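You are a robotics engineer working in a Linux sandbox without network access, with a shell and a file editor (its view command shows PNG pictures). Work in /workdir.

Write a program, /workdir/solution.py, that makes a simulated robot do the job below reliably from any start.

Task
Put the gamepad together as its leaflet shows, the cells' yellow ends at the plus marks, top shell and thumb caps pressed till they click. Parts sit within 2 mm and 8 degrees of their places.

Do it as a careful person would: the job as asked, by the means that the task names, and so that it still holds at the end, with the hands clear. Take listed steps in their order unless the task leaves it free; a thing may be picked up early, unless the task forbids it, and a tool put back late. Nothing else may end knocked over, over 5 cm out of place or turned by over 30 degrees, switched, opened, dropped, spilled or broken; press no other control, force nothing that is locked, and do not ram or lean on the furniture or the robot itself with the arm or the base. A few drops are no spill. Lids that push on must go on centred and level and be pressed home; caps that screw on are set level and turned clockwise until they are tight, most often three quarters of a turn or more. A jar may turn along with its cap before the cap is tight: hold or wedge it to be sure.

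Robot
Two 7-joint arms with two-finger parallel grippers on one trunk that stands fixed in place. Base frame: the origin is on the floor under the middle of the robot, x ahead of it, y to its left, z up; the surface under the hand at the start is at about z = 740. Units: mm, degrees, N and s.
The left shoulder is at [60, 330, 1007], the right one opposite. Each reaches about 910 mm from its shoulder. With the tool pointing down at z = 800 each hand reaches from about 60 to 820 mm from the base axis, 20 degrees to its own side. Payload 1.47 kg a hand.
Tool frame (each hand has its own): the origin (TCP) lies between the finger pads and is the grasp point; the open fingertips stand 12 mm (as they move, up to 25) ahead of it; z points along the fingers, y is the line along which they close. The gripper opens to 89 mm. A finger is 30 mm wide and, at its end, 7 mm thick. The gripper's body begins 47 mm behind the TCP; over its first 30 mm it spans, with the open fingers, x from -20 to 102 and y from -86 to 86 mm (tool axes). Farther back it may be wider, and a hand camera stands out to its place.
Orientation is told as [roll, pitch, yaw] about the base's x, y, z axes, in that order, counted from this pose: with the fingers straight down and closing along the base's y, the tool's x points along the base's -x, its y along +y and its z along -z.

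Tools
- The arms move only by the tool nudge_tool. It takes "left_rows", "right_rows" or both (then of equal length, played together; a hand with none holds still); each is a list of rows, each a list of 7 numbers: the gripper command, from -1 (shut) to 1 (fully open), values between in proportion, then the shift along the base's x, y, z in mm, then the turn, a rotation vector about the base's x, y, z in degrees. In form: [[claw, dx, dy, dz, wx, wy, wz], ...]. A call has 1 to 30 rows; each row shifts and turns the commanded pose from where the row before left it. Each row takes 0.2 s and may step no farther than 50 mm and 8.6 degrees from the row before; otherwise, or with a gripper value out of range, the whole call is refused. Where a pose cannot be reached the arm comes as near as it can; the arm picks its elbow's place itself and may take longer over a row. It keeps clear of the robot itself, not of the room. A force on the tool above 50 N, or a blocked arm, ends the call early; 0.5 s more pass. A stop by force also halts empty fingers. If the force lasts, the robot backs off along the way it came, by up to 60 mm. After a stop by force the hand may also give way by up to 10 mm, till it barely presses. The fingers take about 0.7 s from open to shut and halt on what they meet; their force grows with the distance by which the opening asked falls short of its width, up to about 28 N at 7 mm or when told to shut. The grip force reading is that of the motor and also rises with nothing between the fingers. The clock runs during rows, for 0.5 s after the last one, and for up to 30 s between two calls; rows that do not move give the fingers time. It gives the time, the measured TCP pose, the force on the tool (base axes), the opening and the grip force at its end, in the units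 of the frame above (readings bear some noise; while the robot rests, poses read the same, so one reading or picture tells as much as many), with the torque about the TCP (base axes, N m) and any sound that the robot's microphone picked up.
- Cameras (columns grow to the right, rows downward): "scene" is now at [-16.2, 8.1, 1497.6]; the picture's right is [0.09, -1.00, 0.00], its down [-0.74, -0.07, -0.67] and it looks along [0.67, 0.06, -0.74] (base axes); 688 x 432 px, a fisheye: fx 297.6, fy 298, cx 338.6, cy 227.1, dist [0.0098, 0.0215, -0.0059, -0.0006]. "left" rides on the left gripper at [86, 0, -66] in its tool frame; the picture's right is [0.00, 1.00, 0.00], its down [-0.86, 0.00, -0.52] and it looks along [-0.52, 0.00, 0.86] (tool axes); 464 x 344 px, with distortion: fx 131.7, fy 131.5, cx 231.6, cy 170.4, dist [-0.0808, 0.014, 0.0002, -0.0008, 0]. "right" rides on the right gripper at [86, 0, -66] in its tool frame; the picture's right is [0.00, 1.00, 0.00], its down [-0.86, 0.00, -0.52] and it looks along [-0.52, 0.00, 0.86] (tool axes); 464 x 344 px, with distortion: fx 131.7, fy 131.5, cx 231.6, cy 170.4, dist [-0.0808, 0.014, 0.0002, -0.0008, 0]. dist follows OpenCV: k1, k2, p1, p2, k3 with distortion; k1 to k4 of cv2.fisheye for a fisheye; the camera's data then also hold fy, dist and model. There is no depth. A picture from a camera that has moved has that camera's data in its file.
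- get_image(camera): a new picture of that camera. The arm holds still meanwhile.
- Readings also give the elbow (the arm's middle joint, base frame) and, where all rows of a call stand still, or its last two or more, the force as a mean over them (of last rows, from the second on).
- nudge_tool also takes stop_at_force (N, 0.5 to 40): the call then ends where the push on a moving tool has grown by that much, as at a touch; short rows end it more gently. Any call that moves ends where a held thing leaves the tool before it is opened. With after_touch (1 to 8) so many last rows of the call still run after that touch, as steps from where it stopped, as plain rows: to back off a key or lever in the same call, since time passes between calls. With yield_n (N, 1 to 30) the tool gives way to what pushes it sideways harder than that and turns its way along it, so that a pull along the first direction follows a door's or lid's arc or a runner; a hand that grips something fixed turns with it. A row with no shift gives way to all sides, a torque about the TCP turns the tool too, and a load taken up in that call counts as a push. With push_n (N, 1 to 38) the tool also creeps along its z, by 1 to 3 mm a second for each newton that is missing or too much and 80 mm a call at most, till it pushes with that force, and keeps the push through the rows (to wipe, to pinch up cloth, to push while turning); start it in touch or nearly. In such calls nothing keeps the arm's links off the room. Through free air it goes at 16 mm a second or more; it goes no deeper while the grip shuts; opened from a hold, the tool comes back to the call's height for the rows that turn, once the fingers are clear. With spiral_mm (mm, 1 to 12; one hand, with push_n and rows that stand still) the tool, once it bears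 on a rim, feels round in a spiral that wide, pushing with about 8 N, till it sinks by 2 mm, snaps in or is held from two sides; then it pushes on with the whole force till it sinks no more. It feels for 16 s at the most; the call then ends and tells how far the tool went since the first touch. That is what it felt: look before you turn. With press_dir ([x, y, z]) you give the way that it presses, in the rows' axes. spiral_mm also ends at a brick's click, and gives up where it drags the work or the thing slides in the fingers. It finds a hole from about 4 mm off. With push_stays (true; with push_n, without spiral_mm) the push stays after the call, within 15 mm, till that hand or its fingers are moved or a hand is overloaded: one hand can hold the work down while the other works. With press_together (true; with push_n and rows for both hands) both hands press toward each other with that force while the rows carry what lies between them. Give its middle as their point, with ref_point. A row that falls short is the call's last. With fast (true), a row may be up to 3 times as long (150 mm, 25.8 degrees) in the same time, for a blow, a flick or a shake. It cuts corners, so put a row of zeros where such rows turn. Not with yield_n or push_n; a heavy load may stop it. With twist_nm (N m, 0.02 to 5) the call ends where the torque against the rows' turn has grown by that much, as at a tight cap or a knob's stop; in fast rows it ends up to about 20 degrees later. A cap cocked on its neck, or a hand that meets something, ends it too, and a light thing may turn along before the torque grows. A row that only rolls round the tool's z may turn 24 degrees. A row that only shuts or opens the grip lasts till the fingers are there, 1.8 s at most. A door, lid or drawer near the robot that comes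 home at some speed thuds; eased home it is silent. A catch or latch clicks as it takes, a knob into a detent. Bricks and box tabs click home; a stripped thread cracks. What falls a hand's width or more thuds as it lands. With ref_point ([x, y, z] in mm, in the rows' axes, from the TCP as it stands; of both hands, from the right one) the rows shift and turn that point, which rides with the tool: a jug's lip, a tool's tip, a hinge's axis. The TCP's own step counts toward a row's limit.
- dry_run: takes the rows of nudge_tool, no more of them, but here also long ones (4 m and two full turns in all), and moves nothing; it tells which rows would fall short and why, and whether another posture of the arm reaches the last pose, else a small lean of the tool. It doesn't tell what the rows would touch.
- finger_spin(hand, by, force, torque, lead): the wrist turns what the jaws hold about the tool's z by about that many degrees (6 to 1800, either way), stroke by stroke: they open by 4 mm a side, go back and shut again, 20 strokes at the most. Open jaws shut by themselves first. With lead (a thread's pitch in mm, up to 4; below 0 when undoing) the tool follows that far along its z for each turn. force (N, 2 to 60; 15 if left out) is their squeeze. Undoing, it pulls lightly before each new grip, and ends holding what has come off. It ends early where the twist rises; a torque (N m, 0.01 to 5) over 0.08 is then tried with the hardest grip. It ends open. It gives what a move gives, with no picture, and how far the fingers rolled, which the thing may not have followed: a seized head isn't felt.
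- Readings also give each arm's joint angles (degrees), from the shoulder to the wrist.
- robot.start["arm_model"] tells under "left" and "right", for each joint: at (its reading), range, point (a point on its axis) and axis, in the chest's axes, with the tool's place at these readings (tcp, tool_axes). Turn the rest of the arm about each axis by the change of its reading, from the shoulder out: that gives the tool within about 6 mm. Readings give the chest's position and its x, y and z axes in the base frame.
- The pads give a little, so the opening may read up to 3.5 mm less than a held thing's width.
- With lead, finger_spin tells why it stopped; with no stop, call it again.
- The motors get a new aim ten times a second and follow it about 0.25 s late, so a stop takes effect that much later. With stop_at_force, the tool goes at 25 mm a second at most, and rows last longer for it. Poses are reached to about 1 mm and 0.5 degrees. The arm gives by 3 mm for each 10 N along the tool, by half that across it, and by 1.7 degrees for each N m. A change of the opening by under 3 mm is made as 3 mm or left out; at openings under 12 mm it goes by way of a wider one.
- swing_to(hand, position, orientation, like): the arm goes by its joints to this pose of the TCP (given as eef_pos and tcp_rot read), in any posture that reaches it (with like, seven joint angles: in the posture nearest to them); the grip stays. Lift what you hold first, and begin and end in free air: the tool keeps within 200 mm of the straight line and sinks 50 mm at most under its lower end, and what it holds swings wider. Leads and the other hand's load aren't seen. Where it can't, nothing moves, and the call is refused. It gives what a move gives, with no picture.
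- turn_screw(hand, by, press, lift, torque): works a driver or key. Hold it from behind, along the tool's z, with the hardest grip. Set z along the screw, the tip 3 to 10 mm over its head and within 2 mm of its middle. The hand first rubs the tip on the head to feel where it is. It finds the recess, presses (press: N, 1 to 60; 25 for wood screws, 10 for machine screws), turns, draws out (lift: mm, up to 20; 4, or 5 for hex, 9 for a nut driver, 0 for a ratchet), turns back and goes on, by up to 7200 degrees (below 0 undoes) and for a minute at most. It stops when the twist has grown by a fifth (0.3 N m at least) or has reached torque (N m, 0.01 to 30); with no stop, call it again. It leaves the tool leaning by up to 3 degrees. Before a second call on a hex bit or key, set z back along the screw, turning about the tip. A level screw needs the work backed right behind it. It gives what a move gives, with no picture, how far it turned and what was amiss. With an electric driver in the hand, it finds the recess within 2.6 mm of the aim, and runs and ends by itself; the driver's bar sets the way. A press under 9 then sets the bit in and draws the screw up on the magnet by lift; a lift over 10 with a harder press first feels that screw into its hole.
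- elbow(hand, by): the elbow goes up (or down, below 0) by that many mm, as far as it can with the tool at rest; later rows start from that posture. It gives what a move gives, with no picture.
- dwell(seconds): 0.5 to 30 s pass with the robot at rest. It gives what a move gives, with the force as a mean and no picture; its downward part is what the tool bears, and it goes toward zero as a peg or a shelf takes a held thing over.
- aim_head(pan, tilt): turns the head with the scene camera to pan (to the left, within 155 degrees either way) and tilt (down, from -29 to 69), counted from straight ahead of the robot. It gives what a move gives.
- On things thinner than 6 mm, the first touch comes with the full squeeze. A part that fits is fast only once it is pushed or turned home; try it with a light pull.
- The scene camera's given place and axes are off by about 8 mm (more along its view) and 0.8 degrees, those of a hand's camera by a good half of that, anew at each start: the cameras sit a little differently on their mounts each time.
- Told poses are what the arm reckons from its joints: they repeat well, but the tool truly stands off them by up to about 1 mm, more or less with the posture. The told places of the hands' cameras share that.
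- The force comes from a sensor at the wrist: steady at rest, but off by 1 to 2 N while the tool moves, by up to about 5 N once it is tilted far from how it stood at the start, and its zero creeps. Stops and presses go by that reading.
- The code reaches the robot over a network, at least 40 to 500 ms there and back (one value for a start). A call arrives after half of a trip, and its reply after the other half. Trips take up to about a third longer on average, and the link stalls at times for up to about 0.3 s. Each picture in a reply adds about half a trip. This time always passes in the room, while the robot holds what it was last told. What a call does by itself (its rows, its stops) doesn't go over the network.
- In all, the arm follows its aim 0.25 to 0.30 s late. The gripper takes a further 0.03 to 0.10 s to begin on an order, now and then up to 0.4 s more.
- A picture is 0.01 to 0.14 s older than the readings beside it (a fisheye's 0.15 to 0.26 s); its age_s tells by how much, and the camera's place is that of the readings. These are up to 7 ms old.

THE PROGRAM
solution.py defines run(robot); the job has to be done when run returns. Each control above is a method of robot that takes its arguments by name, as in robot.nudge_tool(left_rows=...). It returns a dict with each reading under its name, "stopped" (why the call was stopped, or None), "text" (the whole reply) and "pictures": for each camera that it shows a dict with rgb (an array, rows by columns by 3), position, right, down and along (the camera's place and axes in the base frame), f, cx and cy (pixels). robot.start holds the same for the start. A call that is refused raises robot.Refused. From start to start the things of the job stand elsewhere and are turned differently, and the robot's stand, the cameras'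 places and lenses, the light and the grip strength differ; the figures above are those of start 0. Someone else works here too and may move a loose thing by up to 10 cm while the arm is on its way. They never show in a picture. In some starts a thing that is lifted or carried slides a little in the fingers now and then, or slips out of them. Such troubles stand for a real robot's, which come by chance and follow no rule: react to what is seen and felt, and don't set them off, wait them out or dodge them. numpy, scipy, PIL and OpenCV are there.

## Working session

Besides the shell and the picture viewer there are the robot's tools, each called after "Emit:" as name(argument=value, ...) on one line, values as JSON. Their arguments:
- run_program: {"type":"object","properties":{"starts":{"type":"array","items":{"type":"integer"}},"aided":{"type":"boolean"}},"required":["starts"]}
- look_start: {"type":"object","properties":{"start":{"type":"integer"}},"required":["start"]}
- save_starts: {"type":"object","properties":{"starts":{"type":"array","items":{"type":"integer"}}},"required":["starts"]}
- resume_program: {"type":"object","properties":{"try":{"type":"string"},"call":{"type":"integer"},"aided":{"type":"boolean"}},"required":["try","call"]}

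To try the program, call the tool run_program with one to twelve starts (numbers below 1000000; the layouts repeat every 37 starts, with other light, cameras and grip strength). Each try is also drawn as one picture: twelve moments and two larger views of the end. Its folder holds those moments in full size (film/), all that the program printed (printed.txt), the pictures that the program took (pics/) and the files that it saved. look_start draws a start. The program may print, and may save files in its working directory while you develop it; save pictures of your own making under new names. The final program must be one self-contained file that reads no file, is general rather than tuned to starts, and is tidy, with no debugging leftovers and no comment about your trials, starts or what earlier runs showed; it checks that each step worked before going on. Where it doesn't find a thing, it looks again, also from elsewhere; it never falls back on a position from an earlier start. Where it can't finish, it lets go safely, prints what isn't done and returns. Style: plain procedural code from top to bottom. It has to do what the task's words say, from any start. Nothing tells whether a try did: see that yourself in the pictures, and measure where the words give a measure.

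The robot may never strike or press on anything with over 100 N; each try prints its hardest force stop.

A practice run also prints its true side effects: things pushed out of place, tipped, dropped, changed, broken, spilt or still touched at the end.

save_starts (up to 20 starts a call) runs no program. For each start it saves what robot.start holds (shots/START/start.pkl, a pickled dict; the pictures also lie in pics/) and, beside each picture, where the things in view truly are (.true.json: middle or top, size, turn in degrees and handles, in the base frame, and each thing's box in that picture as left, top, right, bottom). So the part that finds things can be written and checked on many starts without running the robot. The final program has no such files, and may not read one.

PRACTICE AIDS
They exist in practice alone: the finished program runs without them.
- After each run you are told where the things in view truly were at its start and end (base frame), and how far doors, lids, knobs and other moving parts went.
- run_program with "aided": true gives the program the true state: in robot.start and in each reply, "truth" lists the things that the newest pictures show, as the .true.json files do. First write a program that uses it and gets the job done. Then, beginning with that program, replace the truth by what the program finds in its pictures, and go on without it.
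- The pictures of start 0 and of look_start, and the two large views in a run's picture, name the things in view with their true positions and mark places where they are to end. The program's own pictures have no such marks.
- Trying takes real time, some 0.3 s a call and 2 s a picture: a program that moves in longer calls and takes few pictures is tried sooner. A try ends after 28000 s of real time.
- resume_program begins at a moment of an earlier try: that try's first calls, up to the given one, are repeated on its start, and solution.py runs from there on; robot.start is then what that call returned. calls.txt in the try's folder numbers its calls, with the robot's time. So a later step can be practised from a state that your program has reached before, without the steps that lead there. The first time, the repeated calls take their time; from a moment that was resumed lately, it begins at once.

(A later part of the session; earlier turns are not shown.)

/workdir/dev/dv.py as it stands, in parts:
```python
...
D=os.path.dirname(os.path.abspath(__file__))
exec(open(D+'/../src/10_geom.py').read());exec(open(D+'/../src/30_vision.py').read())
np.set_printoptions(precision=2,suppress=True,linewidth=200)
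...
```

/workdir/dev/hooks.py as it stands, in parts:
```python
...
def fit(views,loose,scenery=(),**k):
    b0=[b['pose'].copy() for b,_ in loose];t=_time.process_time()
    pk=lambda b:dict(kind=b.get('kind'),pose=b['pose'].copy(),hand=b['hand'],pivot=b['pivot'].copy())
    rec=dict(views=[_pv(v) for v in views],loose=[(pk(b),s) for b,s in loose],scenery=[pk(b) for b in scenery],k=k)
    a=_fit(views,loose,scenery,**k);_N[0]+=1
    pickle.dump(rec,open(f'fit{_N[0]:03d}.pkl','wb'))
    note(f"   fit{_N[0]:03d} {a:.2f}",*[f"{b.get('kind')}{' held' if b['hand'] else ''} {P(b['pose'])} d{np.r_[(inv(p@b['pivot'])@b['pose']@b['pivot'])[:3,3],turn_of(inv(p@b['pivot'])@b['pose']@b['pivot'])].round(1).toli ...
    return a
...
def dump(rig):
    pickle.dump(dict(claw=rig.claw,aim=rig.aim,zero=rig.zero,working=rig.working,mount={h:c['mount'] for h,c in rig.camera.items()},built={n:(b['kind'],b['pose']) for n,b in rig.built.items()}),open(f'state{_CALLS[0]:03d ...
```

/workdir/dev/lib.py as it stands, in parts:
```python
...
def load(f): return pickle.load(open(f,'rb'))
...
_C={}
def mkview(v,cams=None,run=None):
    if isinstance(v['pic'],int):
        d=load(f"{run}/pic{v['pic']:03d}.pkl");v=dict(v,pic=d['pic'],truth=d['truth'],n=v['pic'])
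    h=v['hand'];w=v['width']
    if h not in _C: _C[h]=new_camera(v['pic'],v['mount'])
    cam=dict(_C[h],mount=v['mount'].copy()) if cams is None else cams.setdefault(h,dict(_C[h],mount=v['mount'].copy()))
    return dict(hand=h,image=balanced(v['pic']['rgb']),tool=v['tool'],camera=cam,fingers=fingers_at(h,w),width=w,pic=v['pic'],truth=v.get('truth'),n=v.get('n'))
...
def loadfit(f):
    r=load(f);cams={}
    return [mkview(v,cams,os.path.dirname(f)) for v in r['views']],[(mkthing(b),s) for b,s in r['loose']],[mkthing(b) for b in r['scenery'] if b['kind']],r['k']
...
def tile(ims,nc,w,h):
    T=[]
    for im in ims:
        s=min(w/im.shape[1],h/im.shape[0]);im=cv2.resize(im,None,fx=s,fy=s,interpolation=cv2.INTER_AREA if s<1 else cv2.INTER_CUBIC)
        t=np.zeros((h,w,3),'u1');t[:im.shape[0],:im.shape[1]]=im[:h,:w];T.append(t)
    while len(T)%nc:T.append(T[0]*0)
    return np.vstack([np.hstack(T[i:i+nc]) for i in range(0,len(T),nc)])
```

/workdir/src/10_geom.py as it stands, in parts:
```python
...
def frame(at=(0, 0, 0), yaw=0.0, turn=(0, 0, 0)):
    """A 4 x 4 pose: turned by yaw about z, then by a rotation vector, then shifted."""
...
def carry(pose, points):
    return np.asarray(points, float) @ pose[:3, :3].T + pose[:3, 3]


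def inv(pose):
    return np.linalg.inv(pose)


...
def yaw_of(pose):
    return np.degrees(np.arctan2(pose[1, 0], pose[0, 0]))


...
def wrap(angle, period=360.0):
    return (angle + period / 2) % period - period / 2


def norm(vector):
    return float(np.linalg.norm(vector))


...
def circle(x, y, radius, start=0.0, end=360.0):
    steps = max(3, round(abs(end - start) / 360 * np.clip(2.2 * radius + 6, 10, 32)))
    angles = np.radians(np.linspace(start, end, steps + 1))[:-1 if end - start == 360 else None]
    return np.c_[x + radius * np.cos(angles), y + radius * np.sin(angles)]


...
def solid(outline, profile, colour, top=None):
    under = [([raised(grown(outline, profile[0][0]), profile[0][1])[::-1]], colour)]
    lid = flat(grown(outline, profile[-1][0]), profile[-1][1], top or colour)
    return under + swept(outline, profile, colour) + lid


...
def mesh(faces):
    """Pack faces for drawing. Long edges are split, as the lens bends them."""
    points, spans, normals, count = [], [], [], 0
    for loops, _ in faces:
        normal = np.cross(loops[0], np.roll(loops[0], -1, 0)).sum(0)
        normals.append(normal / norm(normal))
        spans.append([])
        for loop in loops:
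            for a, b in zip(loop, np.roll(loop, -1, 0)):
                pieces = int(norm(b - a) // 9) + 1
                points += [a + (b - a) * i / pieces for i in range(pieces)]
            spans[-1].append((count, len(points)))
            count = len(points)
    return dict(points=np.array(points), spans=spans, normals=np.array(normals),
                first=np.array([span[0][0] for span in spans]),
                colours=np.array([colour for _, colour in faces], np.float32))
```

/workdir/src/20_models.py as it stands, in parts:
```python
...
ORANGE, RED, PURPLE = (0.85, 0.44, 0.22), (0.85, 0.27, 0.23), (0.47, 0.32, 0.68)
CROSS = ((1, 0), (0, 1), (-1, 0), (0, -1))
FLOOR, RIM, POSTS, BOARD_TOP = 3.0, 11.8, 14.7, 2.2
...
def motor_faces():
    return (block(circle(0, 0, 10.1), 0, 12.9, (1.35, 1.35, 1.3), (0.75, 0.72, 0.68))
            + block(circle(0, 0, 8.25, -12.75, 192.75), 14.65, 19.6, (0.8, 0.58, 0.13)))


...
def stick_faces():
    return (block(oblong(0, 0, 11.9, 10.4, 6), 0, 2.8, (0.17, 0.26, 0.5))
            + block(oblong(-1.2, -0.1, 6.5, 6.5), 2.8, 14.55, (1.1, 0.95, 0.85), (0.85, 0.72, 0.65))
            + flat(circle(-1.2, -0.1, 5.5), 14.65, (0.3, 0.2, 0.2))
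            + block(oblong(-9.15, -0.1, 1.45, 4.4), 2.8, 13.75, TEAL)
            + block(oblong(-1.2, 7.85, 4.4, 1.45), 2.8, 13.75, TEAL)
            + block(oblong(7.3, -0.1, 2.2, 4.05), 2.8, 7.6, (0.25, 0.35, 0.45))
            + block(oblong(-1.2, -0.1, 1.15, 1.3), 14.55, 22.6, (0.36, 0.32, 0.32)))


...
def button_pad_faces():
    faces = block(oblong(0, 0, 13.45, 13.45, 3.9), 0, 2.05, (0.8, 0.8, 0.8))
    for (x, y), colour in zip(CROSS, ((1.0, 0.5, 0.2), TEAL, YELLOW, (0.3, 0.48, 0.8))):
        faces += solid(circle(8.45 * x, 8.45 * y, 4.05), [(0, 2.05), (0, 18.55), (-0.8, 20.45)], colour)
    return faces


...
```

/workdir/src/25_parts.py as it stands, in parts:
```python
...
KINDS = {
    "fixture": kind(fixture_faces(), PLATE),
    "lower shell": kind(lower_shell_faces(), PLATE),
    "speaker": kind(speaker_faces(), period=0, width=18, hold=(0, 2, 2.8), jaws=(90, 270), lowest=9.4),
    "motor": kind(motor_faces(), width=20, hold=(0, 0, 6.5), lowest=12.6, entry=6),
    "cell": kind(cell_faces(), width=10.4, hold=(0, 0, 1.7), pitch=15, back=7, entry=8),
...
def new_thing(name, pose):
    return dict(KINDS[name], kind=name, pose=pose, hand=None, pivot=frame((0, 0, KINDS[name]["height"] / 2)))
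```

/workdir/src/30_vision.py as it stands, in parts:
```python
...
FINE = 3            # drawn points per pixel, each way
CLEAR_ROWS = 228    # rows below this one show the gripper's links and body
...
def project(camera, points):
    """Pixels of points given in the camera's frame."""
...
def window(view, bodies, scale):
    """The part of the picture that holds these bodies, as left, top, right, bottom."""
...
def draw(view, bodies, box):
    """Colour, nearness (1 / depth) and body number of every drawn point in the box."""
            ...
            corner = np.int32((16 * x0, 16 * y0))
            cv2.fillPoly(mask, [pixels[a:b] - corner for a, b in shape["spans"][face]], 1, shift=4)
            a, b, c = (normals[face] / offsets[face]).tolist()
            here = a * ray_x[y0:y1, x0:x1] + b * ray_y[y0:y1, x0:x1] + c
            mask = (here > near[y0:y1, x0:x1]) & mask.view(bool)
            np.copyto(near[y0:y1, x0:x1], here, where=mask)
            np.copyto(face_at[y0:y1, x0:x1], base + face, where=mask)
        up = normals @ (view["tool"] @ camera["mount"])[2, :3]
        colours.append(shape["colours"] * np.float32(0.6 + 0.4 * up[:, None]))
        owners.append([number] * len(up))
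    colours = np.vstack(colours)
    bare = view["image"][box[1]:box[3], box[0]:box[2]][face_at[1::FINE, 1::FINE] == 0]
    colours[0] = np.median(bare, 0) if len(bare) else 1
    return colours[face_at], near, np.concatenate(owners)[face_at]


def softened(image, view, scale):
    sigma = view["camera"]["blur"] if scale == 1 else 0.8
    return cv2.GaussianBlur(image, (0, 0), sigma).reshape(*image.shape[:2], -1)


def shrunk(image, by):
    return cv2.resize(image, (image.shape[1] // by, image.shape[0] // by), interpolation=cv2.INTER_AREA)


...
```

View /workdir/dev/a.png

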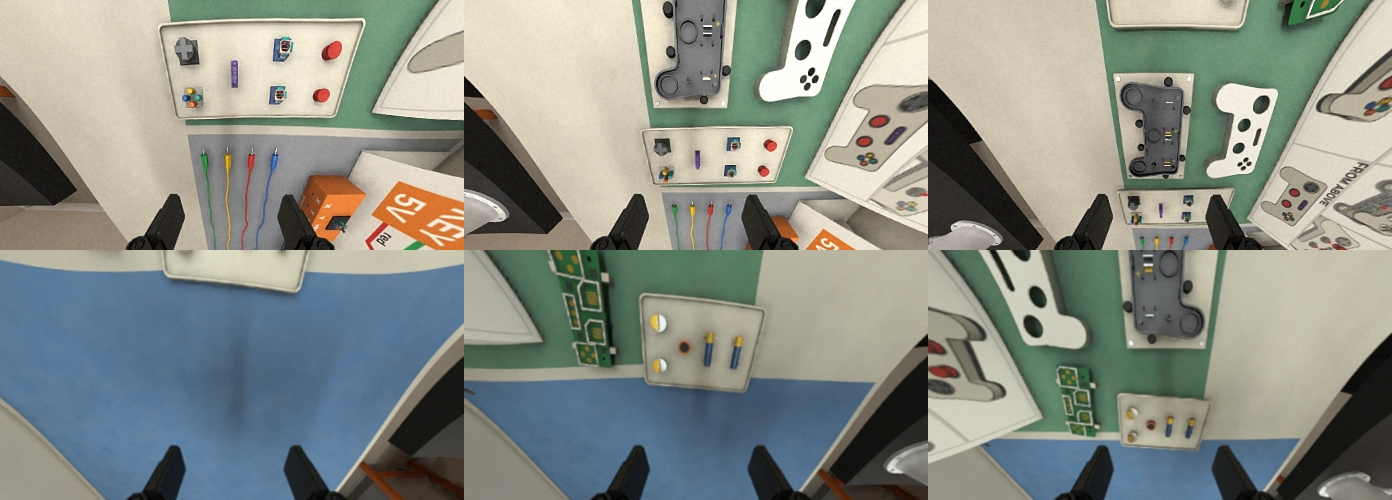

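```bash
cd /workdir && export OMP_NUM_THREADS=1 OPENBLAS_NUM_THREADS=1 && cat > src/35_search.py <<'E'
# ---------------------------------------------------------------- finding a thing in a picture

def tints(rgb):
    """Colour as two ratios and a weaker brightness, so that shade matters little."""
    red, green, blue = np.moveaxis(np.log(rgb + np.float32(0.08)), -1, 0)
    return np.dstack([red - green, blue - (red + green) / 2, (red + green + blue) / 5])


def from_above(view, middle, half, cell):
    """The picture laid onto a level plane round this point, with x along its columns and y along its rows."""
    steps = np.arange(-half, half + 1) * cell
    ground = np.dstack([*np.meshgrid(steps, steps), np.zeros((len(steps),) * 2)]) + middle
    eye = view["tool"] @ view["camera"]["mount"]
    pixels = np.float32(project(view["camera"], carry(inv(eye), ground)))
    blur = 0.4 * cell * view["camera"]["lens"][0, 0] / (eye[2, 3] - middle[2])
    image = cv2.GaussianBlur(view["image"][:CLEAR_ROWS], (0, 0), blur)
    inside = ((pixels > 0) & (pixels < image.shape[1::-1])).all(2)
    return cv2.remap(image, pixels, None, cv2.INTER_LINEAR, borderMode=cv2.BORDER_REPLICATE), inside, ground


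def top_view(thing, cell):
    """The thing's colours and height, seen from straight above."""
    shape, half = thing["mesh"], int(thing["radius"] / cell) + 4
    canvas = np.zeros((FINE * (2 * half + 1),) * 2 + (4,), np.float32)
    pixels = np.int32(np.round(16 * ((shape["points"][:, :2] / cell + half + 0.5) * FINE - 0.5)))
    heights = np.maximum.reduceat(shape["points"][:, 2], shape["first"])
    for face in np.argsort(heights):
        if shape["normals"][face, 2] > 0.05:
            cv2.fillPoly(canvas, [pixels[a:b] for a, b in shape["spans"][face]],
                         (*shape["colours"][face].tolist(), heights[face]), shift=4)
    return canvas


def candidates(view, thing, count=4):
    """The poses at which the thing's top view best explains the picture, against a plain background."""
    cell = max(thing["radius"] / 16, 2.0)
    canvas = top_view(thing, cell)
    height = canvas[..., 3][canvas[..., 3] > 0].mean()
    canvas[..., 3] = canvas[..., 3] > 0
    eye = (view["tool"] @ view["camera"]["mount"])[:3, 3]
    sweep = eye[2] - thing["level"]
    image, inside, ground = from_above(view, (*eye[:2], thing["level"] + height),
                                       int((sweep + thing["radius"]) / cell), cell)
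    image = tints(image)
    image = np.dstack([image, (image ** 2).sum(2)])
    yaws, scores = np.arange(0, thing["period"] or 1, 10), []
    for yaw in yaws:
        turn = cv2.getRotationMatrix2D(((len(canvas) - 1) / 2,) * 2, -float(yaw), 1)
        turned = cv2.GaussianBlur(shrunk(cv2.warpAffine(canvas, turn, canvas.shape[:2]), FINE), (0, 0), 0.6)
        colour, cover = tints(turned[..., :3] / (turned[..., 3:] + 1e-4)), turned[..., 3] ** 2
        ring = np.float32(cv2.dilate(cover, np.ones((5, 5))) > 0.5) * (cover < 0.05)
        cover, ring = cover / cover.sum(), ring / ring.sum()
        within, around = (cv2.filter2D(image, -1, weights) for weights in (cover, ring))
        plain, mean = around[..., :3], np.tensordot(cover, colour, 2)
        power = within[..., 3] + (cover * (colour ** 2).sum(2)).sum()
        miss = power - 2 * sum(cv2.filter2D(image[..., i], -1, cover * colour[..., i]) for i in range(3))
        contrast = power - 2 * (plain * (within[..., :3] + mean - plain)).sum(2)
        clutter = around[..., 3] - (plain ** 2).sum(2)
        scores.append((1 - (miss + 0.5 * clutter) / (contrast + 0.5 * clutter + 0.01)) * inside)
    scores, poses = np.array(scores), []
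    scores[:, np.linalg.norm(ground[..., :2] - eye[:2], axis=2) > sweep] = 0
    for _ in range(count):
        turn, row, column = np.unravel_index(scores.argmax(), scores.shape)
        poses.append((frame((*ground[row, column, :2], thing["level"]), yaws[turn]), scores.max()))
        near = np.linalg.norm(ground - ground[row, column], axis=2) < 4 + thing["radius"]
        alike = np.abs(wrap(yaws - yaws[turn], thing["period"] or 360)) < 50
        scores[alike[:, None, None] & near] = 0
    return poses


def likeness(view, thing, others=()):
    """How well the thing's colours match the picture where it is taken to be, from 0 to 1."""
    box = window(view, [thing], 1)
    if box is None:
        return 0.0
    colour, _, owner = draw(view, [thing, *others, *view["fingers"]], box)
    model = tints(softened(shrunk(colour, FINE), view, 1))
    image = tints(view["image"][box[1]:box[3], box[0]:box[2]])
    cover = shrunk(np.float32(owner == 0), FINE) > 0.5
    ring = (cv2.dilate(np.uint8(cover), np.ones((7, 7))) > 0) & ~cover
    if cover.sum() < 20:
        return 0.0
    plain = np.median(image[ring], 0)
    model, image = model[cover] - plain, image[cover] - plain
    return float(2 * (model * image).sum() / ((model ** 2).sum() + (image ** 2).sum()))


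E
cd dev && cat > ts.py <<'E'
# search test on recorded views: ts.py lo hi runs...
from lib import *
NAMES={'speaker':'speaker','motor':'rumble motor','cell':'battery cell','board':'gamepad board','stick module':'plug-in stick module','direction pad':'direction pad','menu strip':'menu key strip','button pad':'button pad','top shell':'top shell','thumb cap':'red thumb cap','lower shell':'lower shell'}
R=[];t0=time.time();T=[0,0]
for run in [r for a in sys.argv[1:] for r in sorted(glob.glob(f'/workdir/runs/{a}*'))]:
    import lib;lib._C.clear()
    for f in sorted(glob.glob(run+'/pic*.pkl'))[:12]:
        d=load(f);c=(d['view']['tool']@d['view']['mount'])[:3,3]
        if c[2]<935 or abs(c[0]-640)>25: continue
        v=mkview(d['view'],None,run)
        for kd,nm in NAMES.items():
            th=new_thing(kd,np.eye(4));t=time.time();C=candidates(v,th);T[0]+=time.time()-t;t=time.time()
            tr=[t for t in v['truth'] if t['name']==nm]
            for rank,(pose,s) in enumerate(C):
                if s<0.35: continue
                th=new_thing(kd,pose.copy());a=fit([v],[(th,(6,6,0,0,0,12*bool(th['period'])))]);l=likeness(v,th)
                mid=carry(th['pose'],(0,0,0));e=min([(norm(mid[:2]-t['centre'][:2]),abs(wrap(yaw_of(th['pose'])-t['yaw'],th['period'])) if th['period'] else 0) for t in tr]+[(999,0)])
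                R.append(dict(run=run[-10:],pic=v['n'],kind=kd,rank=rank,s=s,a=a,l=l,e=e,at=mid,off=norm(mid[:2]-c[:2])))
            T[1]+=time.time()-t
pickle.dump(R,open('ts.pkl','wb'));print(T)
E
cat > ts2.py <<'E'
from lib import *
R=load('ts.pkl')
for kd in dict.fromkeys(r['kind'] for r in R):
    Q=[r for r in R if r['kind']==kd];good=[r for r in Q if r['e'][0]<9 and r['e'][1]<15];turned=[r for r in Q if r['e'][0]<9 and r['e'][1]>=15];bad=[r for r in Q if r['e'][0]>=15]
    f=lambda G,q:' '.join(f"{k}{np.percentile([r[k] if k!='al' else r['a']*r['l'] for r in G],q).round(2)}" for k in ('s','a','l','al')) if G else ''
    runs=set(r['run'] for r in Q);ok=sum(max([r for r in Q if r['run']==u],key=lambda r:r['a']*r['l'])['e'][0]<9 for u in runs)
    print(kd,f'best ok {ok}/{len(runs)}','\n   good',len(good),f(good,[5,50]),'\n   turned',len(turned),f(turned,[50,100]),'\n   bad',len(bad),f(bad,[90,100]))
E
python3 ts.py 020_start4 020_start25 020_start13 011_start7 && python3 ts2.py
```

```text
[147.61816716194153, 75.38300967216492]
speaker best ok 4/4 
   good 12 s[0.51 0.76] a[0.86 0.9 ] l[0.89 0.9 ] al[0.76 0.82] 
   turned 0  
   bad 73 s[0.66 0.75] a[0.81 0.88] l[0.7  0.76] al[0.53 0.67]
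motor best ok 2/4 
   good 14 s[0.78 0.8 ] a[0.45 0.63] l[0.76 0.8 ] al[0.35 0.51] 
   turned 10 s[0.81 0.86] a[0.46 0.69] l[0.75 0.79] al[0.35 0.55] 
   bad 65 s[0.86 0.89] a[0.68 0.74] l[0.91 0.93] al[0.52 0.58]
cell best ok 4/4 
   good 24 s[0.53 0.79] a[0.8  0.86] l[0.88 0.91] al[0.73 0.78] 
   turned 0  
   bad 54 s[0.61 0.64] a[0.39 0.45] l[0.69 0.73] al[0.23 0.31]
board best ok 4/4 
   good 9 s[0.48 0.62] a[0.68 0.75] l[0.83 0.86] al[0.57 0.65] 
   turned 0  
   bad 71 s[0.45 0.5 ] a[0.24 0.28] l[0.62 0.66] al[0.14 0.17]
stick module best ok 4/4 
   good 7 s[0.59 0.64] a[0.77 0.81] l[0.77 0.87] al[0.59 0.71] 
   turned 13 s[0.63 0.71] a[0.75 0.84] l[0.81 0.86] al[0.61 0.72] 
   bad 72 s[0.67 0.68] a[0.63 0.76] l[0.73 0.77] al[0.46 0.54]
direction pad best ok 4/4 
   good 8 s[0.65 0.78] a[0.87 0.92] l[0.94 0.97] al[0.83 0.88] 
   turned 0  
   bad 84 s[0.77 0.8 ] a[0.51 0.65] l[0.74 0.86] al[0.34 0.49]
menu strip best ok 4/4 
   good 10 s[0.52 0.79] a[0.85 0.9 ] l[0.91 0.95] al[0.78 0.85] 
   turned 0  
   bad 70 s[0.53 0.58] a[0.75 0.81] l[0.56 0.63] al[0.42 0.5 ]
button pad best ok 4/4 
   good 6 s[0.64 0.74] a[0.75 0.79] l[0.9  0.91] al[0.68 0.72] 
   turned 8 s[0.6  0.74] a[0.74 0.83] l[0.82 0.86] al[0.6  0.71] 
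   bad 78 s[0.55 0.58] a[0.39 0.43] l[0.55 0.74] al[0.21 0.26]
top shell best ok 4/4 
   good 11 s[0.62 0.92] a[0.74 0.81] l[0.89 0.93] al[0.67 0.75] 
   turned 2 s[0.55 0.56] a[0.22 0.22] l[0.55 0.6 ] al[0.12 0.13] 
   bad 78 s[0.56 0.68] a[0.23 0.36] l[0.57 0.74] al[0.11 0.22]
thumb cap best ok 4/4 
   good 14 s[0.71 0.9 ] a[0.87 0.92] l[0.96 0.98] al[0.84 0.89] 
   turned 0  
   bad 65 s[0.58 0.77] a[0.77 0.83] l[0.87 0.9 ] al[0.57 0.66]
lower shell best ok 4/4 
   good 10 s[0.69 0.75] a[0.33 0.62] l[0.83 0.91] al[0.28 0.54] 
   turned 8 s[0.54 0.63] a[0.23 0.25] l[0.71 0.77] al[0.16 0.19] 
   bad 60 s[0.56 0.74] a[0.27 0.42] l[0.64 0.86] al[0.15 0.36]
```

```bash
cd /workdir/dev && export OMP_NUM_THREADS=1 OPENBLAS_NUM_THREADS=1 && cat > vk.py <<'E'
# vk.py kind n runs... : picture | model for first pick views of a kind
from lib import *
import lib
ims=[];kd=sys.argv[1];N=int(sys.argv[2])
for run in [r for a in sys.argv[3:] for r in sorted(glob.glob(f'/workdir/runs/{a}*'))]:
    lib._C.clear();n=0
    for f in sorted(glob.glob(run+'/fit*.pkl')):
        r=load(f);b=r['loose'][0][0]
        if b['kind']!=kd or b['hand'] or len(r['views'])!=2: continue
        V,L,S,k=loadfit(f);a=fit(V,L,S,**k);n+=1
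        for v in V:
            B=[b for b,_ in L]+S;box=window(v,B[:1],1);col,_,_=draw(v,B+v['fingers'],box)
            g=lambda x:(255*np.clip(x/1.4,0,1)**.7).astype('u1')[::-1,::-1,::-1].copy()
            ims+=[g(cv2.resize(v['image'][box[1]:box[3],box[0]:box[2]],None,fx=3,fy=3,interpolation=cv2.INTER_CUBIC)),g(cv2.GaussianBlur(col,(0,0),2))]
        print(run[-8:],f[-7:-4],round(a,2),[round(likeness(v,B[0],S),2) for v in V])
        if n>=N: break
cv2.imwrite('a.png',tile(ims,8,160,160))
E
python3 vk.py motor 2 020_start4 020_start25 020_start13 011_start7
```

```text
0_start4 011 0.38 [0.84, 0.78]
0_start4 014 0.59 [0.79, 0.83]
_start25 011 0.36 [0.86, 0.79]
_start25 014 0.57 [0.76, 0.72]
_start13 011 0.4 [0.85, 0.84]
_start13 014 0.54 [0.74, 0.59]
1_start7 011 0.46 [0.84, 0.81]
1_start7 014 0.65 [0.78, 0.86]
```

View /workdir/dev/a.png

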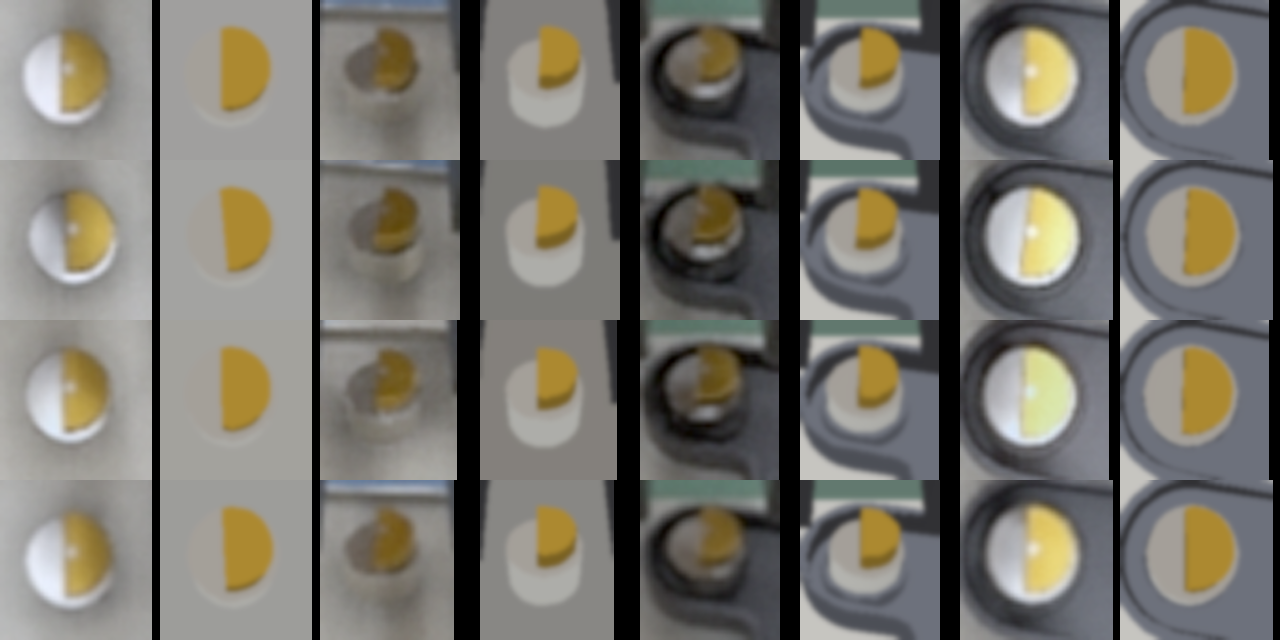

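```bash
cd /workdir && export OMP_NUM_THREADS=1 OPENBLAS_NUM_THREADS=1 && python3 - <<'E'
import re
def sub(f,a,b):
    s=open(f).read();assert s.count(a)==1,(f,a,s.count(a));open(f,'w').write(s.replace(a,b))
sub('src/10_geom.py','''                colours=np.array([colour for _, colour in faces], np.float32))''','''                colours=np.array([colour for _, colour in faces], np.float32),
                polished=np.array([colour in (CHROME, BRASS) for _, colour in faces]))''')
sub('src/20_models.py','''CROSS = (''','''CHROME, BRASS = (1.25, 1.25, 1.3), (1.05, 0.77, 0.2)
CROSS = (''')
sub('src/20_models.py','''0, 12.9, (1.35, 1.35, 1.3), (0.75, 0.72, 0.68))''','''0, 12.9, (1.35, 1.35, 1.3), CHROME)''')
sub('src/20_models.py','''14.65, 19.6, (0.8, 0.58, 0.13)))''','''14.65, 19.6, (0.8, 0.58, 0.13), BRASS))''')
sub('src/30_vision.py','''        colours.append(shape["colours"] * np.float32(0.6 + 0.4 * up[:, None]))''','''        # Close under the hand, polished metal mirrors the dark gripper.
        sheen = np.interp(norm(carry(camera["mount"], pose[:3, 3])), (55, 85), (0.55, 1))
        colours.append(shape["colours"] * np.float32((0.6 + 0.4 * up) * sheen ** shape["polished"])[:, None])''')
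E
cd dev; python3 vk.py motor 2 020_start4 020_start25 020_start13 011_start7
cat > ts3.py <<'E'
# search test on the first (nadir) pick views
from lib import *
import lib
NAMES={'speaker':'speaker','motor':'rumble motor','cell':'battery cell','board':'gamepad board','stick module':'plug-in stick module','direction pad':'direction pad','menu strip':'menu key strip','button pad':'button pad','top shell':'top shell','thumb cap':'red thumb cap','lower shell':'lower shell'}
R=[]
for run in [r for a in sys.argv[1:] for r in sorted(glob.glob(f'/workdir/runs/{a}*'))]:
    lib._C.clear()
    for f in sorted(glob.glob(run+'/fit*.pkl')):
        r=load(f);b,sp=r['loose'][0]
        if b['hand'] or len(r['views'])!=1 or sp[0]!=6: continue
        kd=b['kind'];v=mkview(r['views'][0],None,run);tr=[t for t in v['truth'] if t['name']==NAMES[kd]]
        for rank,(pose,s) in enumerate(candidates(v,new_thing(kd,np.eye(4)),6)):
            if s<0.35: continue
            th=new_thing(kd,pose.copy());a=fit([v],[(th,(6,6,0,0,0,12*bool(th['period'])))]);l=likeness(v,th)
            mid=th['pose'][:3,3];e=min([(norm(mid[:2]-t['centre'][:2]),abs(wrap(yaw_of(th['pose'])-t['yaw'],th['period'])) if th['period'] else 0) for t in tr]+[(999,0)])
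            R.append(dict(run=run[-10:]+f[-7:-4],pic=v['n'],kind=kd,rank=rank,s=s,a=a,l=l,e=e,at=mid))
pickle.dump(R,open('ts.pkl','wb'))
for u in dict.fromkeys(r['run'] for r in R):
    r=max([r for r in R if r['run']==u],key=lambda r:r['a']*r['l'])
    if r['e'][0]>(6 if r['kind'] in('board','top shell') else 2) or r['e'][1]>4: print(u,r['kind'],np.round(r['e'],1),round(r['a'],2),round(r['l'],2))
E
python3 ts3.py 020_start4 020_start25 020_start13 011_start7 020_start21 011_start2 && python3 ts2.py
```

```text
0_start4 011 0.44 [0.87, 0.81]
0_start4 014 0.61 [0.78, 0.89]
_start25 011 0.41 [0.86, 0.82]
_start25 014 0.6 [0.74, 0.83]
_start13 011 0.42 [0.88, 0.86]
_start13 014 0.56 [0.71, 0.71]
1_start7 011 0.46 [0.88, 0.84]
1_start7 014 0.65 [0.76, 0.91]
20_start25020 motor [1.5 7.6] 0.78 0.92
20_start25022 motor [1.2 7.6] 0.79 0.92
20_start25024 motor [0.7 7.2] 0.78 0.92
20_start25026 motor [1. 8.] 0.78 0.92
20_start25028 motor [1.5 6.9] 0.77 0.92
20_start25098 thumb cap [4.3 0. ] 0.5 0.92
20_start13015 motor [1.1 4.1] 0.66 0.89
20_start21062 button pad [2.6 6.2] 0.32 0.74
20_start21094 thumb cap [10.1  0. ] 0.46 0.89
speaker best ok 7/7 
   good 7 s[0.82 0.83] a[0.81 0.84] l[0.89 0.9 ] al[0.73 0.75] 
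   turned 0  
   bad 2 s[0.39 0.39] a[0.42 0.43] l[-0.07 -0.06] al[-0.03 -0.03]
motor best ok 19/19 
   good 19 s[0.86 0.9 ] a[0.59 0.68] l[0.87 0.9 ] al[0.53 0.6 ] 
   turned 31 s[0.81 0.85] a[0.61 0.77] l[0.75 0.9 ] al[0.37 0.69] 
   bad 64 s[0.85 0.87] a[0.26 0.32] l[0.76 0.8 ] al[0.2  0.23]
cell best ok 15/15 
   good 23 s[0.84 0.86] a[0.72 0.83] l[0.93 0.95] al[0.68 0.78] 
   turned 0  
   bad 46 s[0.52 0.82] a[0.36 0.63] l[0.62 0.83] al[0.21 0.49]
board best ok 8/8 
   good 8 s[0.49 0.57] a[0.32 0.71] l[0.35 0.54] al[0.12 0.41] 
   turned 1 s[0.39 0.39] a[0.02 0.02] l[0.14 0.14] al[0. 0.] 
   bad 22 s[0.42 0.44] a[0.11 0.14] l[0.54 0.56] al[0.05 0.07]
stick module best ok 14/14 
   good 17 s[0.52 0.71] a[0.75 0.8 ] l[0.81 0.89] al[0.61 0.71] 
   turned 62 s[0.65 0.73] a[0.64 0.75] l[0.75 0.82] al[0.48 0.6 ] 
   bad 5 s[0.47 0.47] a[0.34 0.36] l[0.39 0.4 ] al[0.13 0.14]
direction pad best ok 7/7 
   good 7 s[0.82 0.83] a[0.86 0.88] l[0.93 0.93] al[0.8  0.83] 
   turned 0  
   bad 35 s[0.52 0.56] a[0.43 0.54] l[0.49 0.49] al[0.15 0.2 ]
menu strip best ok 7/7 
   good 9 s[0.37 0.86] a[0.53 0.85] l[0.83 0.95] al[0.44 0.8 ] 
   turned 0  
   bad 33 s[0.54 0.59] a[0.48 0.53] l[0.27 0.31] al[0.07 0.15]
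button pad best ok 8/8 
   good 8 s[0.76 0.82] a[0.4  0.57] l[0.76 0.83] al[0.31 0.46] 
   turned 9 s[0.72 0.74] a[0.52 0.56] l[0.74 0.75] al[0.38 0.42] 
   bad 29 s[0.53 0.54] a[0.37 0.4 ] l[0.71 0.72] al[0.26 0.29]
top shell best ok 7/7 
   good 7 s[0.81 0.84] a[0.85 0.87] l[0.92 0.93] al[0.79 0.81] 
   turned 0  
   bad 34 s[0.54 0.62] a[0.25 0.34] l[0.53 0.61] al[0.12 0.2 ]
thumb cap best ok 13/14 
   good 20 s[0.88 0.93] a[0.49 0.9 ] l[0.91 0.99] al[0.45 0.89] 
   turned 0  
   bad 26 s[0.83 0.91] a[0.51 0.57] l[0.82 0.89] al[0.41 0.51]
```

```bash
cd /workdir/dev && export OMP_NUM_THREADS=1 OPENBLAS_NUM_THREADS=1 && cat > vk2.py <<'E'
from lib import *
import lib
R=load('ts.pkl');ims=[]
for kd,n in (('board',4),('button pad',4),('motor',2),('stick module',2)):
    for u in list(dict.fromkeys(r['run'] for r in R if r['kind']==kd))[:n]:
        r=max([r for r in R if r['run']==u],key=lambda r:r['a']*r['l']);lib._C.clear()
        run=glob.glob('/workdir/runs/*'+u[:-3].lstrip('0'))[0];V,L,S,k=loadfit(f'{run}/fit{u[-3:]}.pkl');a=fit(V,L);v=V[0]
        B=[L[0][0]];box=window(v,B,1);col,_,_=draw(v,B+v['fingers'],box);print(u,kd,round(r['a'],2),round(r['l'],2),round(a,2),round(likeness(v,B[0]),2))
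        g=lambda x:(255*np.clip(x/1.4,0,1)**.7).astype('u1')[::-1,::-1,::-1].copy()
        ims+=[g(cv2.resize(v['image'][box[1]:box[3],box[0]:box[2]],None,fx=3,fy=3,interpolation=cv2.INTER_CUBIC)),g(cv2.GaussianBlur(col,(0,0),2))]
cv2.imwrite('a.png',tile(ims,8,170,230))
E
python3 vk2.py
```

```text
020_start4030 board 0.75 0.55 0.75 0.55
20_start25045 board 0.75 0.54 0.75 0.54
20_start25050 board 0.12 0.33 0.57 0.54
20_start13030 board 0.72 0.39 0.72 0.39
020_start4055 button pad 0.56 0.83 0.57 0.83
20_start25075 button pad 0.55 0.8 0.55 0.8
20_start13055 button pad 0.57 0.8 0.57 0.8
011_start7055 button pad 0.57 0.84 0.57 0.85
020_start4010 motor 0.68 0.88 0.69 0.87
020_start4015 motor 0.7 0.88 0.69 0.88
020_start4035 stick module 0.8 0.89 0.77 0.89
020_start4040 stick module 0.76 0.86 0.77 0.86
```

View /workdir/dev/a.png

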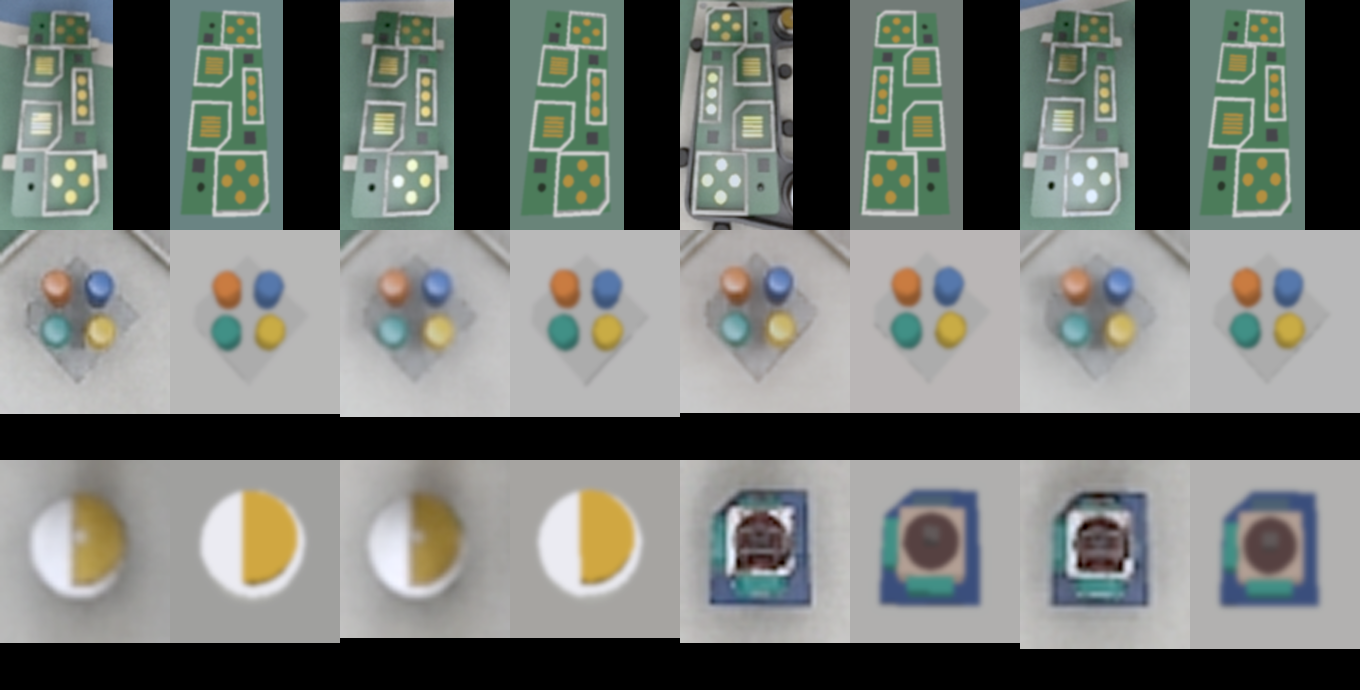

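```bash
cd /workdir && export OMP_NUM_THREADS=1 OPENBLAS_NUM_THREADS=1 && cat > dev/ed.py <<'E'
def sub(f,a,b):
    f='/workdir/src/'+f if '/' not in f else f
    s=open(f).read();assert s.count(a)==1,(f,a,s.count(a));open(f,'w').write(s.replace(a,b))
E
cd dev; python3 - <<'E'
from ed import sub
sub('20_models.py','2.8, 14.55, (1.1, 0.95, 0.85), (0.85, 0.72, 0.65))','2.8, 14.55, (1.1, 0.95, 0.85), CHROME)')
sub('20_models.py','''0, 2.05, (0.8, 0.8, 0.8))''','''0, 2.05, (0.75, 0.75, 0.76))''')
sub('20_models.py','''        faces += solid(circle(8.45 * x, 8.45 * y, 4.05), [(0, 2.05), (0, 18.55), (-0.8, 20.45)], colour)''','''        faces += solid(circle(8.45 * x, 8.45 * y, 4.05), [(0, 2.05), (0, 18.55), (-0.8, 20.45)], colour,
                       tuple(0.85 * value + 0.2 for value in colour))''')
sub('35_search.py','''    return float(2 * (model * image).sum() / ((model ** 2).sum() + (image ** 2).sum()))''','''    return float(1 - ((model - image) ** 2).mean() / ((model ** 2).mean() + (image ** 2).mean() + 0.03))''')
E
cat > ts4.py <<'E'
# cross-kind confusion in close nadir views
from lib import *
import lib
NAMES={'speaker':'speaker','motor':'rumble motor','cell':'battery cell','board':'gamepad board','stick module':'plug-in stick module','direction pad':'direction pad','menu strip':'menu key strip','button pad':'button pad','top shell':'top shell','thumb cap':'red thumb cap'}
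R=[]
for run in [r for a in sys.argv[2:] for r in sorted(glob.glob(f'/workdir/runs/{a}*'))]:
    lib._C.clear();done=set()
    for f in sorted(glob.glob(run+'/fit*.pkl')):
        r=load(f);b,sp=r['loose'][0]
        if b['hand'] or len(r['views'])!=1 or sp[0]!=6 or b['kind'] in done: continue
        done.add(b['kind']);v=mkview(r['views'][0],None,run)
        for kd in NAMES:
          tr=[t for t in v['truth'] if t['name']==NAMES[kd]]
          for rank,(pose,s) in enumerate(candidates(v,new_thing(kd,np.eye(4)),4)):
            if s<0.4: continue
            th=new_thing(kd,pose.copy());a=fit([v],[(th,(6,6,0,0,0,12*bool(th['period'])))]);l=likeness(v,th)
            mid=th['pose'][:3,3];e=min([(norm(mid[:2]-t['centre'][:2]),abs(wrap(yaw_of(th['pose'])-t['yaw'],th['period'])) if th['period'] else 0) for t in tr]+[(999,0)])
            t=min(v['truth'],key=lambda t:norm(mid[:2]-t['centre'][:2]))
            R.append(dict(run=run[-10:]+f[-7:-4],pic=v['n'],kind=kd,rank=rank,s=s,a=a,l=l,e=e,at=mid,subject=b['kind'],on=t['name'] if norm(mid[:2]-t['centre'][:2])<25 else '?',off=norm(mid[:2]-(v['tool']@v['camera']['mount'])[:2,3])))
pickle.dump(R,open(sys.argv[1],'wb'))
E
(python3 ts4.py a.pkl 020_start4 020_start25 011_start7 & python3 ts4.py b.pkl 020_start13 020_start21 011_start2; wait); cat > ts5.py <<'E'
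from lib import *
R=load('a.pkl')+load('b.pkl')
for kd in KINDS:
    Q=[r for r in R if r['kind']==kd];sc=lambda r:r['a']*max(r['l'],0)**2
    if not Q: continue
    good=[r for r in Q if r['e'][0]<7 and r['e'][1]<10 and r['off']<45];far=[r for r in Q if r['e'][0]<7 and r['e'][1]<10 and r['off']>=45];bad=sorted([r for r in Q if r['e'][0]>=12],key=sc)[::-1]
    print(kd,'good',np.percentile([sc(r) for r in good],[0,50]).round(2),'far',np.percentile([sc(r) for r in far]or[0],[10,50]).round(2),'bad',[(round(sc(r),2),r['on'][:12],round(r['off'])) for r in bad[:1]+bad[3:4]],'near',[(round(sc(r),2),r['on'][:12]) for r in bad if r['off']<45][:2])
E
python3 ts5.py
```

```text
speaker good [0.67 0.69] far [0. 0.] bad [(0.29, 'red thumb ca', 68), (0.26, 'top shell', 104)] near [(0.24, 'red thumb ca'), (0.24, 'red thumb ca')]
motor good [0.32 0.48] far [0.33 0.37] bad [(0.3, 'button pad', 155), (0.23, 'button pad', 132)] near [(0.18, 'battery cell'), (0.16, 'board rest')]
cell good [0.69 0.76] far [0.55 0.7 ] bad [(0.45, 'yellow plug', 142), (0.36, 'battery cell', 51)] near [(0.35, 'battery cell'), (0.35, 'battery cell')]
board good [0.2  0.32] far [0.49 0.51] bad [(0.11, '?', 99), (0.09, '?', 98)] near [(0.02, 'battery cell'), (0.01, '?')]
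stick module good [0.5 0.6] far [0. 0.] bad [(0.18, 'battery cell', 59), (0.14, 'battery cell', 58)] near [(0.13, 'top shell'), (0.12, 'top shell')]
direction pad good [0.76 0.8 ] far [0.79 0.82] bad [(0.39, 'battery cell', 98), (0.31, 'battery cell', 97)] near [(0.31, '?'), (0.28, 'plug-in stic')]
menu strip good [0.71 0.78] far [0.75 0.83] bad [(0.28, 'battery cell', 47), (0.27, 'battery cell', 48)] near [(0.2, '?'), (0.18, 'battery cell')]
button pad good [0.57 0.59] far [0.71 0.74] bad [(0.14, 'battery cell', 11), (0.12, 'battery cell', 56)] near [(0.14, 'battery cell'), (0.12, 'battery cell')]
top shell good [0.77 0.78] far [0.75 0.75] bad [(0.16, '?', 80), (0.09, '?', 138)] near [(0.09, '?'), (0.05, 'rumble motor')]
thumb cap good [0.82 0.87] far [0.85 0.88] bad [(0.59, '?', 153), (0.58, '?', 142)] near [(0.22, 'speaker'), (0.21, 'speaker')]
```

```bash
cd /workdir/dev && export OMP_NUM_THREADS=1 OPENBLAS_NUM_THREADS=1 && cat > ti.py <<'E'
# inspect fits
from lib import *
import lib
NAMES={'speaker':'speaker','motor':'rumble motor','cell':'battery cell','board':'gamepad board','stick module':'plug-in stick module','direction pad':'direction pad','menu strip':'menu key strip','button pad':'button pad','top shell':'top shell','thumb cap':'red thumb cap'}
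R=[]
for run in [r for a in sys.argv[2:] for r in sorted(glob.glob(f'/workdir/runs/{a}*'))]:
    lib._C.clear()
    for f in sorted(glob.glob(run+'/fit*.pkl')):
        r=load(f);b,sp=r['loose'][0]
        if b['hand'] or len(r['views'])!=2 or sp[2]!=1: continue
        o={}
        for mode in ('both','nadir'):
            V,L,S,k=loadfit(f);th=L[0][0];seat=th['pose'].copy();v=V[1]
            if mode=='both': a=fit(V,L,S)
            else: a=fit([v],[(th,(2,2,0,0,0,4*bool(th['period'])))],S)
            l=likeness(v,th,S);e=inv(seat)@th['pose'];t=min([t for t in v['truth'] if t['name']==NAMES[b['kind']]],key=lambda t:norm(t['centre'][:2]-seat[:2,3]))
            o[mode]=(a,l,a*max(l,0)**2,norm(carry(e,th['pivot'][:3,3])[:2]),yaw_of(e),wrap(yaw_of(th['pose'])-t['yaw'],th['period']) if th['period'] else 0)
        R.append(dict(o,run=run[-7:]+f[-7:-4],kind=b['kind'],true=(norm(t['centre'][:2]-seat[:2,3]),t['tilt'],t['foot_top_z'][0]-seat[2,3])))
pickle.dump(R,open(sys.argv[1],'wb'))
E
(python3 ti.py a.pkl 020_start4 020_start25 020_start30 & python3 ti.py b.pkl 020_start13 020_start21 020_start17; wait); cat > ti2.py <<'E'
from lib import *
R=load('a.pkl')+load('b.pkl')
for kd in KINDS:
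    Q=[r for r in R if r['kind']==kd]
    if not Q: continue
    for m in ('both','nadir'):
        A=np.array([r[m] for r in Q]);print(kd[:8],m,len(Q),'score',np.percentile(A[:,2],[0,50]).round(2),'off',np.percentile(A[:,3],[50,100]).round(1),'yaw max',np.abs(A[:,4]).max().round(1),'yawerr',A[:,5].mean().round(1),A[:,5].std().round(1))
for r in R:
    if r['true'][1]>2 or r['true'][0]>3 or r['nadir'][3]>2.5: print(r['run'],r['kind'],np.round(r['true'],1),np.round(r['both'],1),np.round(r['nadir'],1))
E
python3 ti2.py
```

```text
speaker both 5 score [0.54 0.56] off [0.6 0.7] yaw max 0.0 yawerr 0.0 0.0
speaker nadir 5 score [0.53 0.54] off [0.6 0.7] yaw max 0.0 yawerr 0.0 0.0
motor both 12 score [0.29 0.49] off [0.6 1.3] yaw max 5.5 yawerr 2.8 2.0
motor nadir 12 score [0.32 0.49] off [0.7 1.3] yaw max 4.7 yawerr 3.1 2.5
cell both 13 score [0.5  0.56] off [0.6 0.9] yaw max 1.9 yawerr 0.6 0.5
cell nadir 13 score [0.62 0.7 ] off [0.7 1. ] yaw max 2.0 yawerr 0.6 0.4
board both 7 score [0.2  0.28] off [0.6 3.3] yaw max 1.4 yawerr -0.1 0.3
board nadir 7 score [0.19 0.27] off [0.7 3.4] yaw max 1.4 yawerr -0.1 0.3
stick mo both 12 score [0.38 0.49] off [0.8 2. ] yaw max 1.8 yawerr 0.6 0.8
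stick mo nadir 12 score [0.37 0.47] off [0.8 2. ] yaw max 1.7 yawerr 0.6 0.9
directio both 6 score [0.58 0.63] off [0.9 1.5] yaw max 0.9 yawerr 0.2 0.3
directio nadir 6 score [0.48 0.56] off [1.1 1.7] yaw max 1.5 yawerr -0.3 0.7
menu str both 6 score [0.44 0.47] off [1.6 2.4] yaw max 5.6 yawerr 0.6 1.8
menu str nadir 6 score [0.33 0.4 ] off [2.3 3.3] yaw max 1.0 yawerr -0.1 0.7
button p both 7 score [0.47 0.51] off [0.5 0.9] yaw max 0.8 yawerr 0.0 0.2
button p nadir 7 score [0.45 0.53] off [0.5 0.9] yaw max 1.0 yawerr 0.3 0.2
top shel both 6 score [0.6  0.64] off [0.6 1.6] yaw max 1.4 yawerr 0.0 0.2
top shel nadir 6 score [0.54 0.57] off [1.2 2.1] yaw max 1.7 yawerr -0.0 0.3
thumb ca both 5 score [0.74 0.79] off [1.5 2. ] yaw max 0.1 yawerr 0.0 0.0
thumb ca nadir 5 score [0.64 0.72] off [0.8 1.8] yaw max 0.0 yawerr 0.0 0.0
_start4024 cell [ 0.9  6.  -0. ] [0.6 0.9 0.5 0.6 0.9 1.2] [0.8 0.9 0.7 0.7 0.8 1.1]
start25049 board [ 2.8  6.  -0.7] [ 0.8  0.8  0.5  3.3  1.4 -0. ] [ 0.7  0.8  0.4  3.4  1.4 -0. ]
start30056 menu strip [ 0.5  0.  -0.9] [0.6 0.9 0.5 2.1 0.6 0.2] [ 0.6  0.9  0.5  2.6 -0.4 -0.8]
start21056 menu strip [ 1.   0.  -0.9] [ 0.5  0.9  0.4  2.4 -0.1 -0.3] [0.4 0.9 0.3 3.3 1.  0.8]
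```

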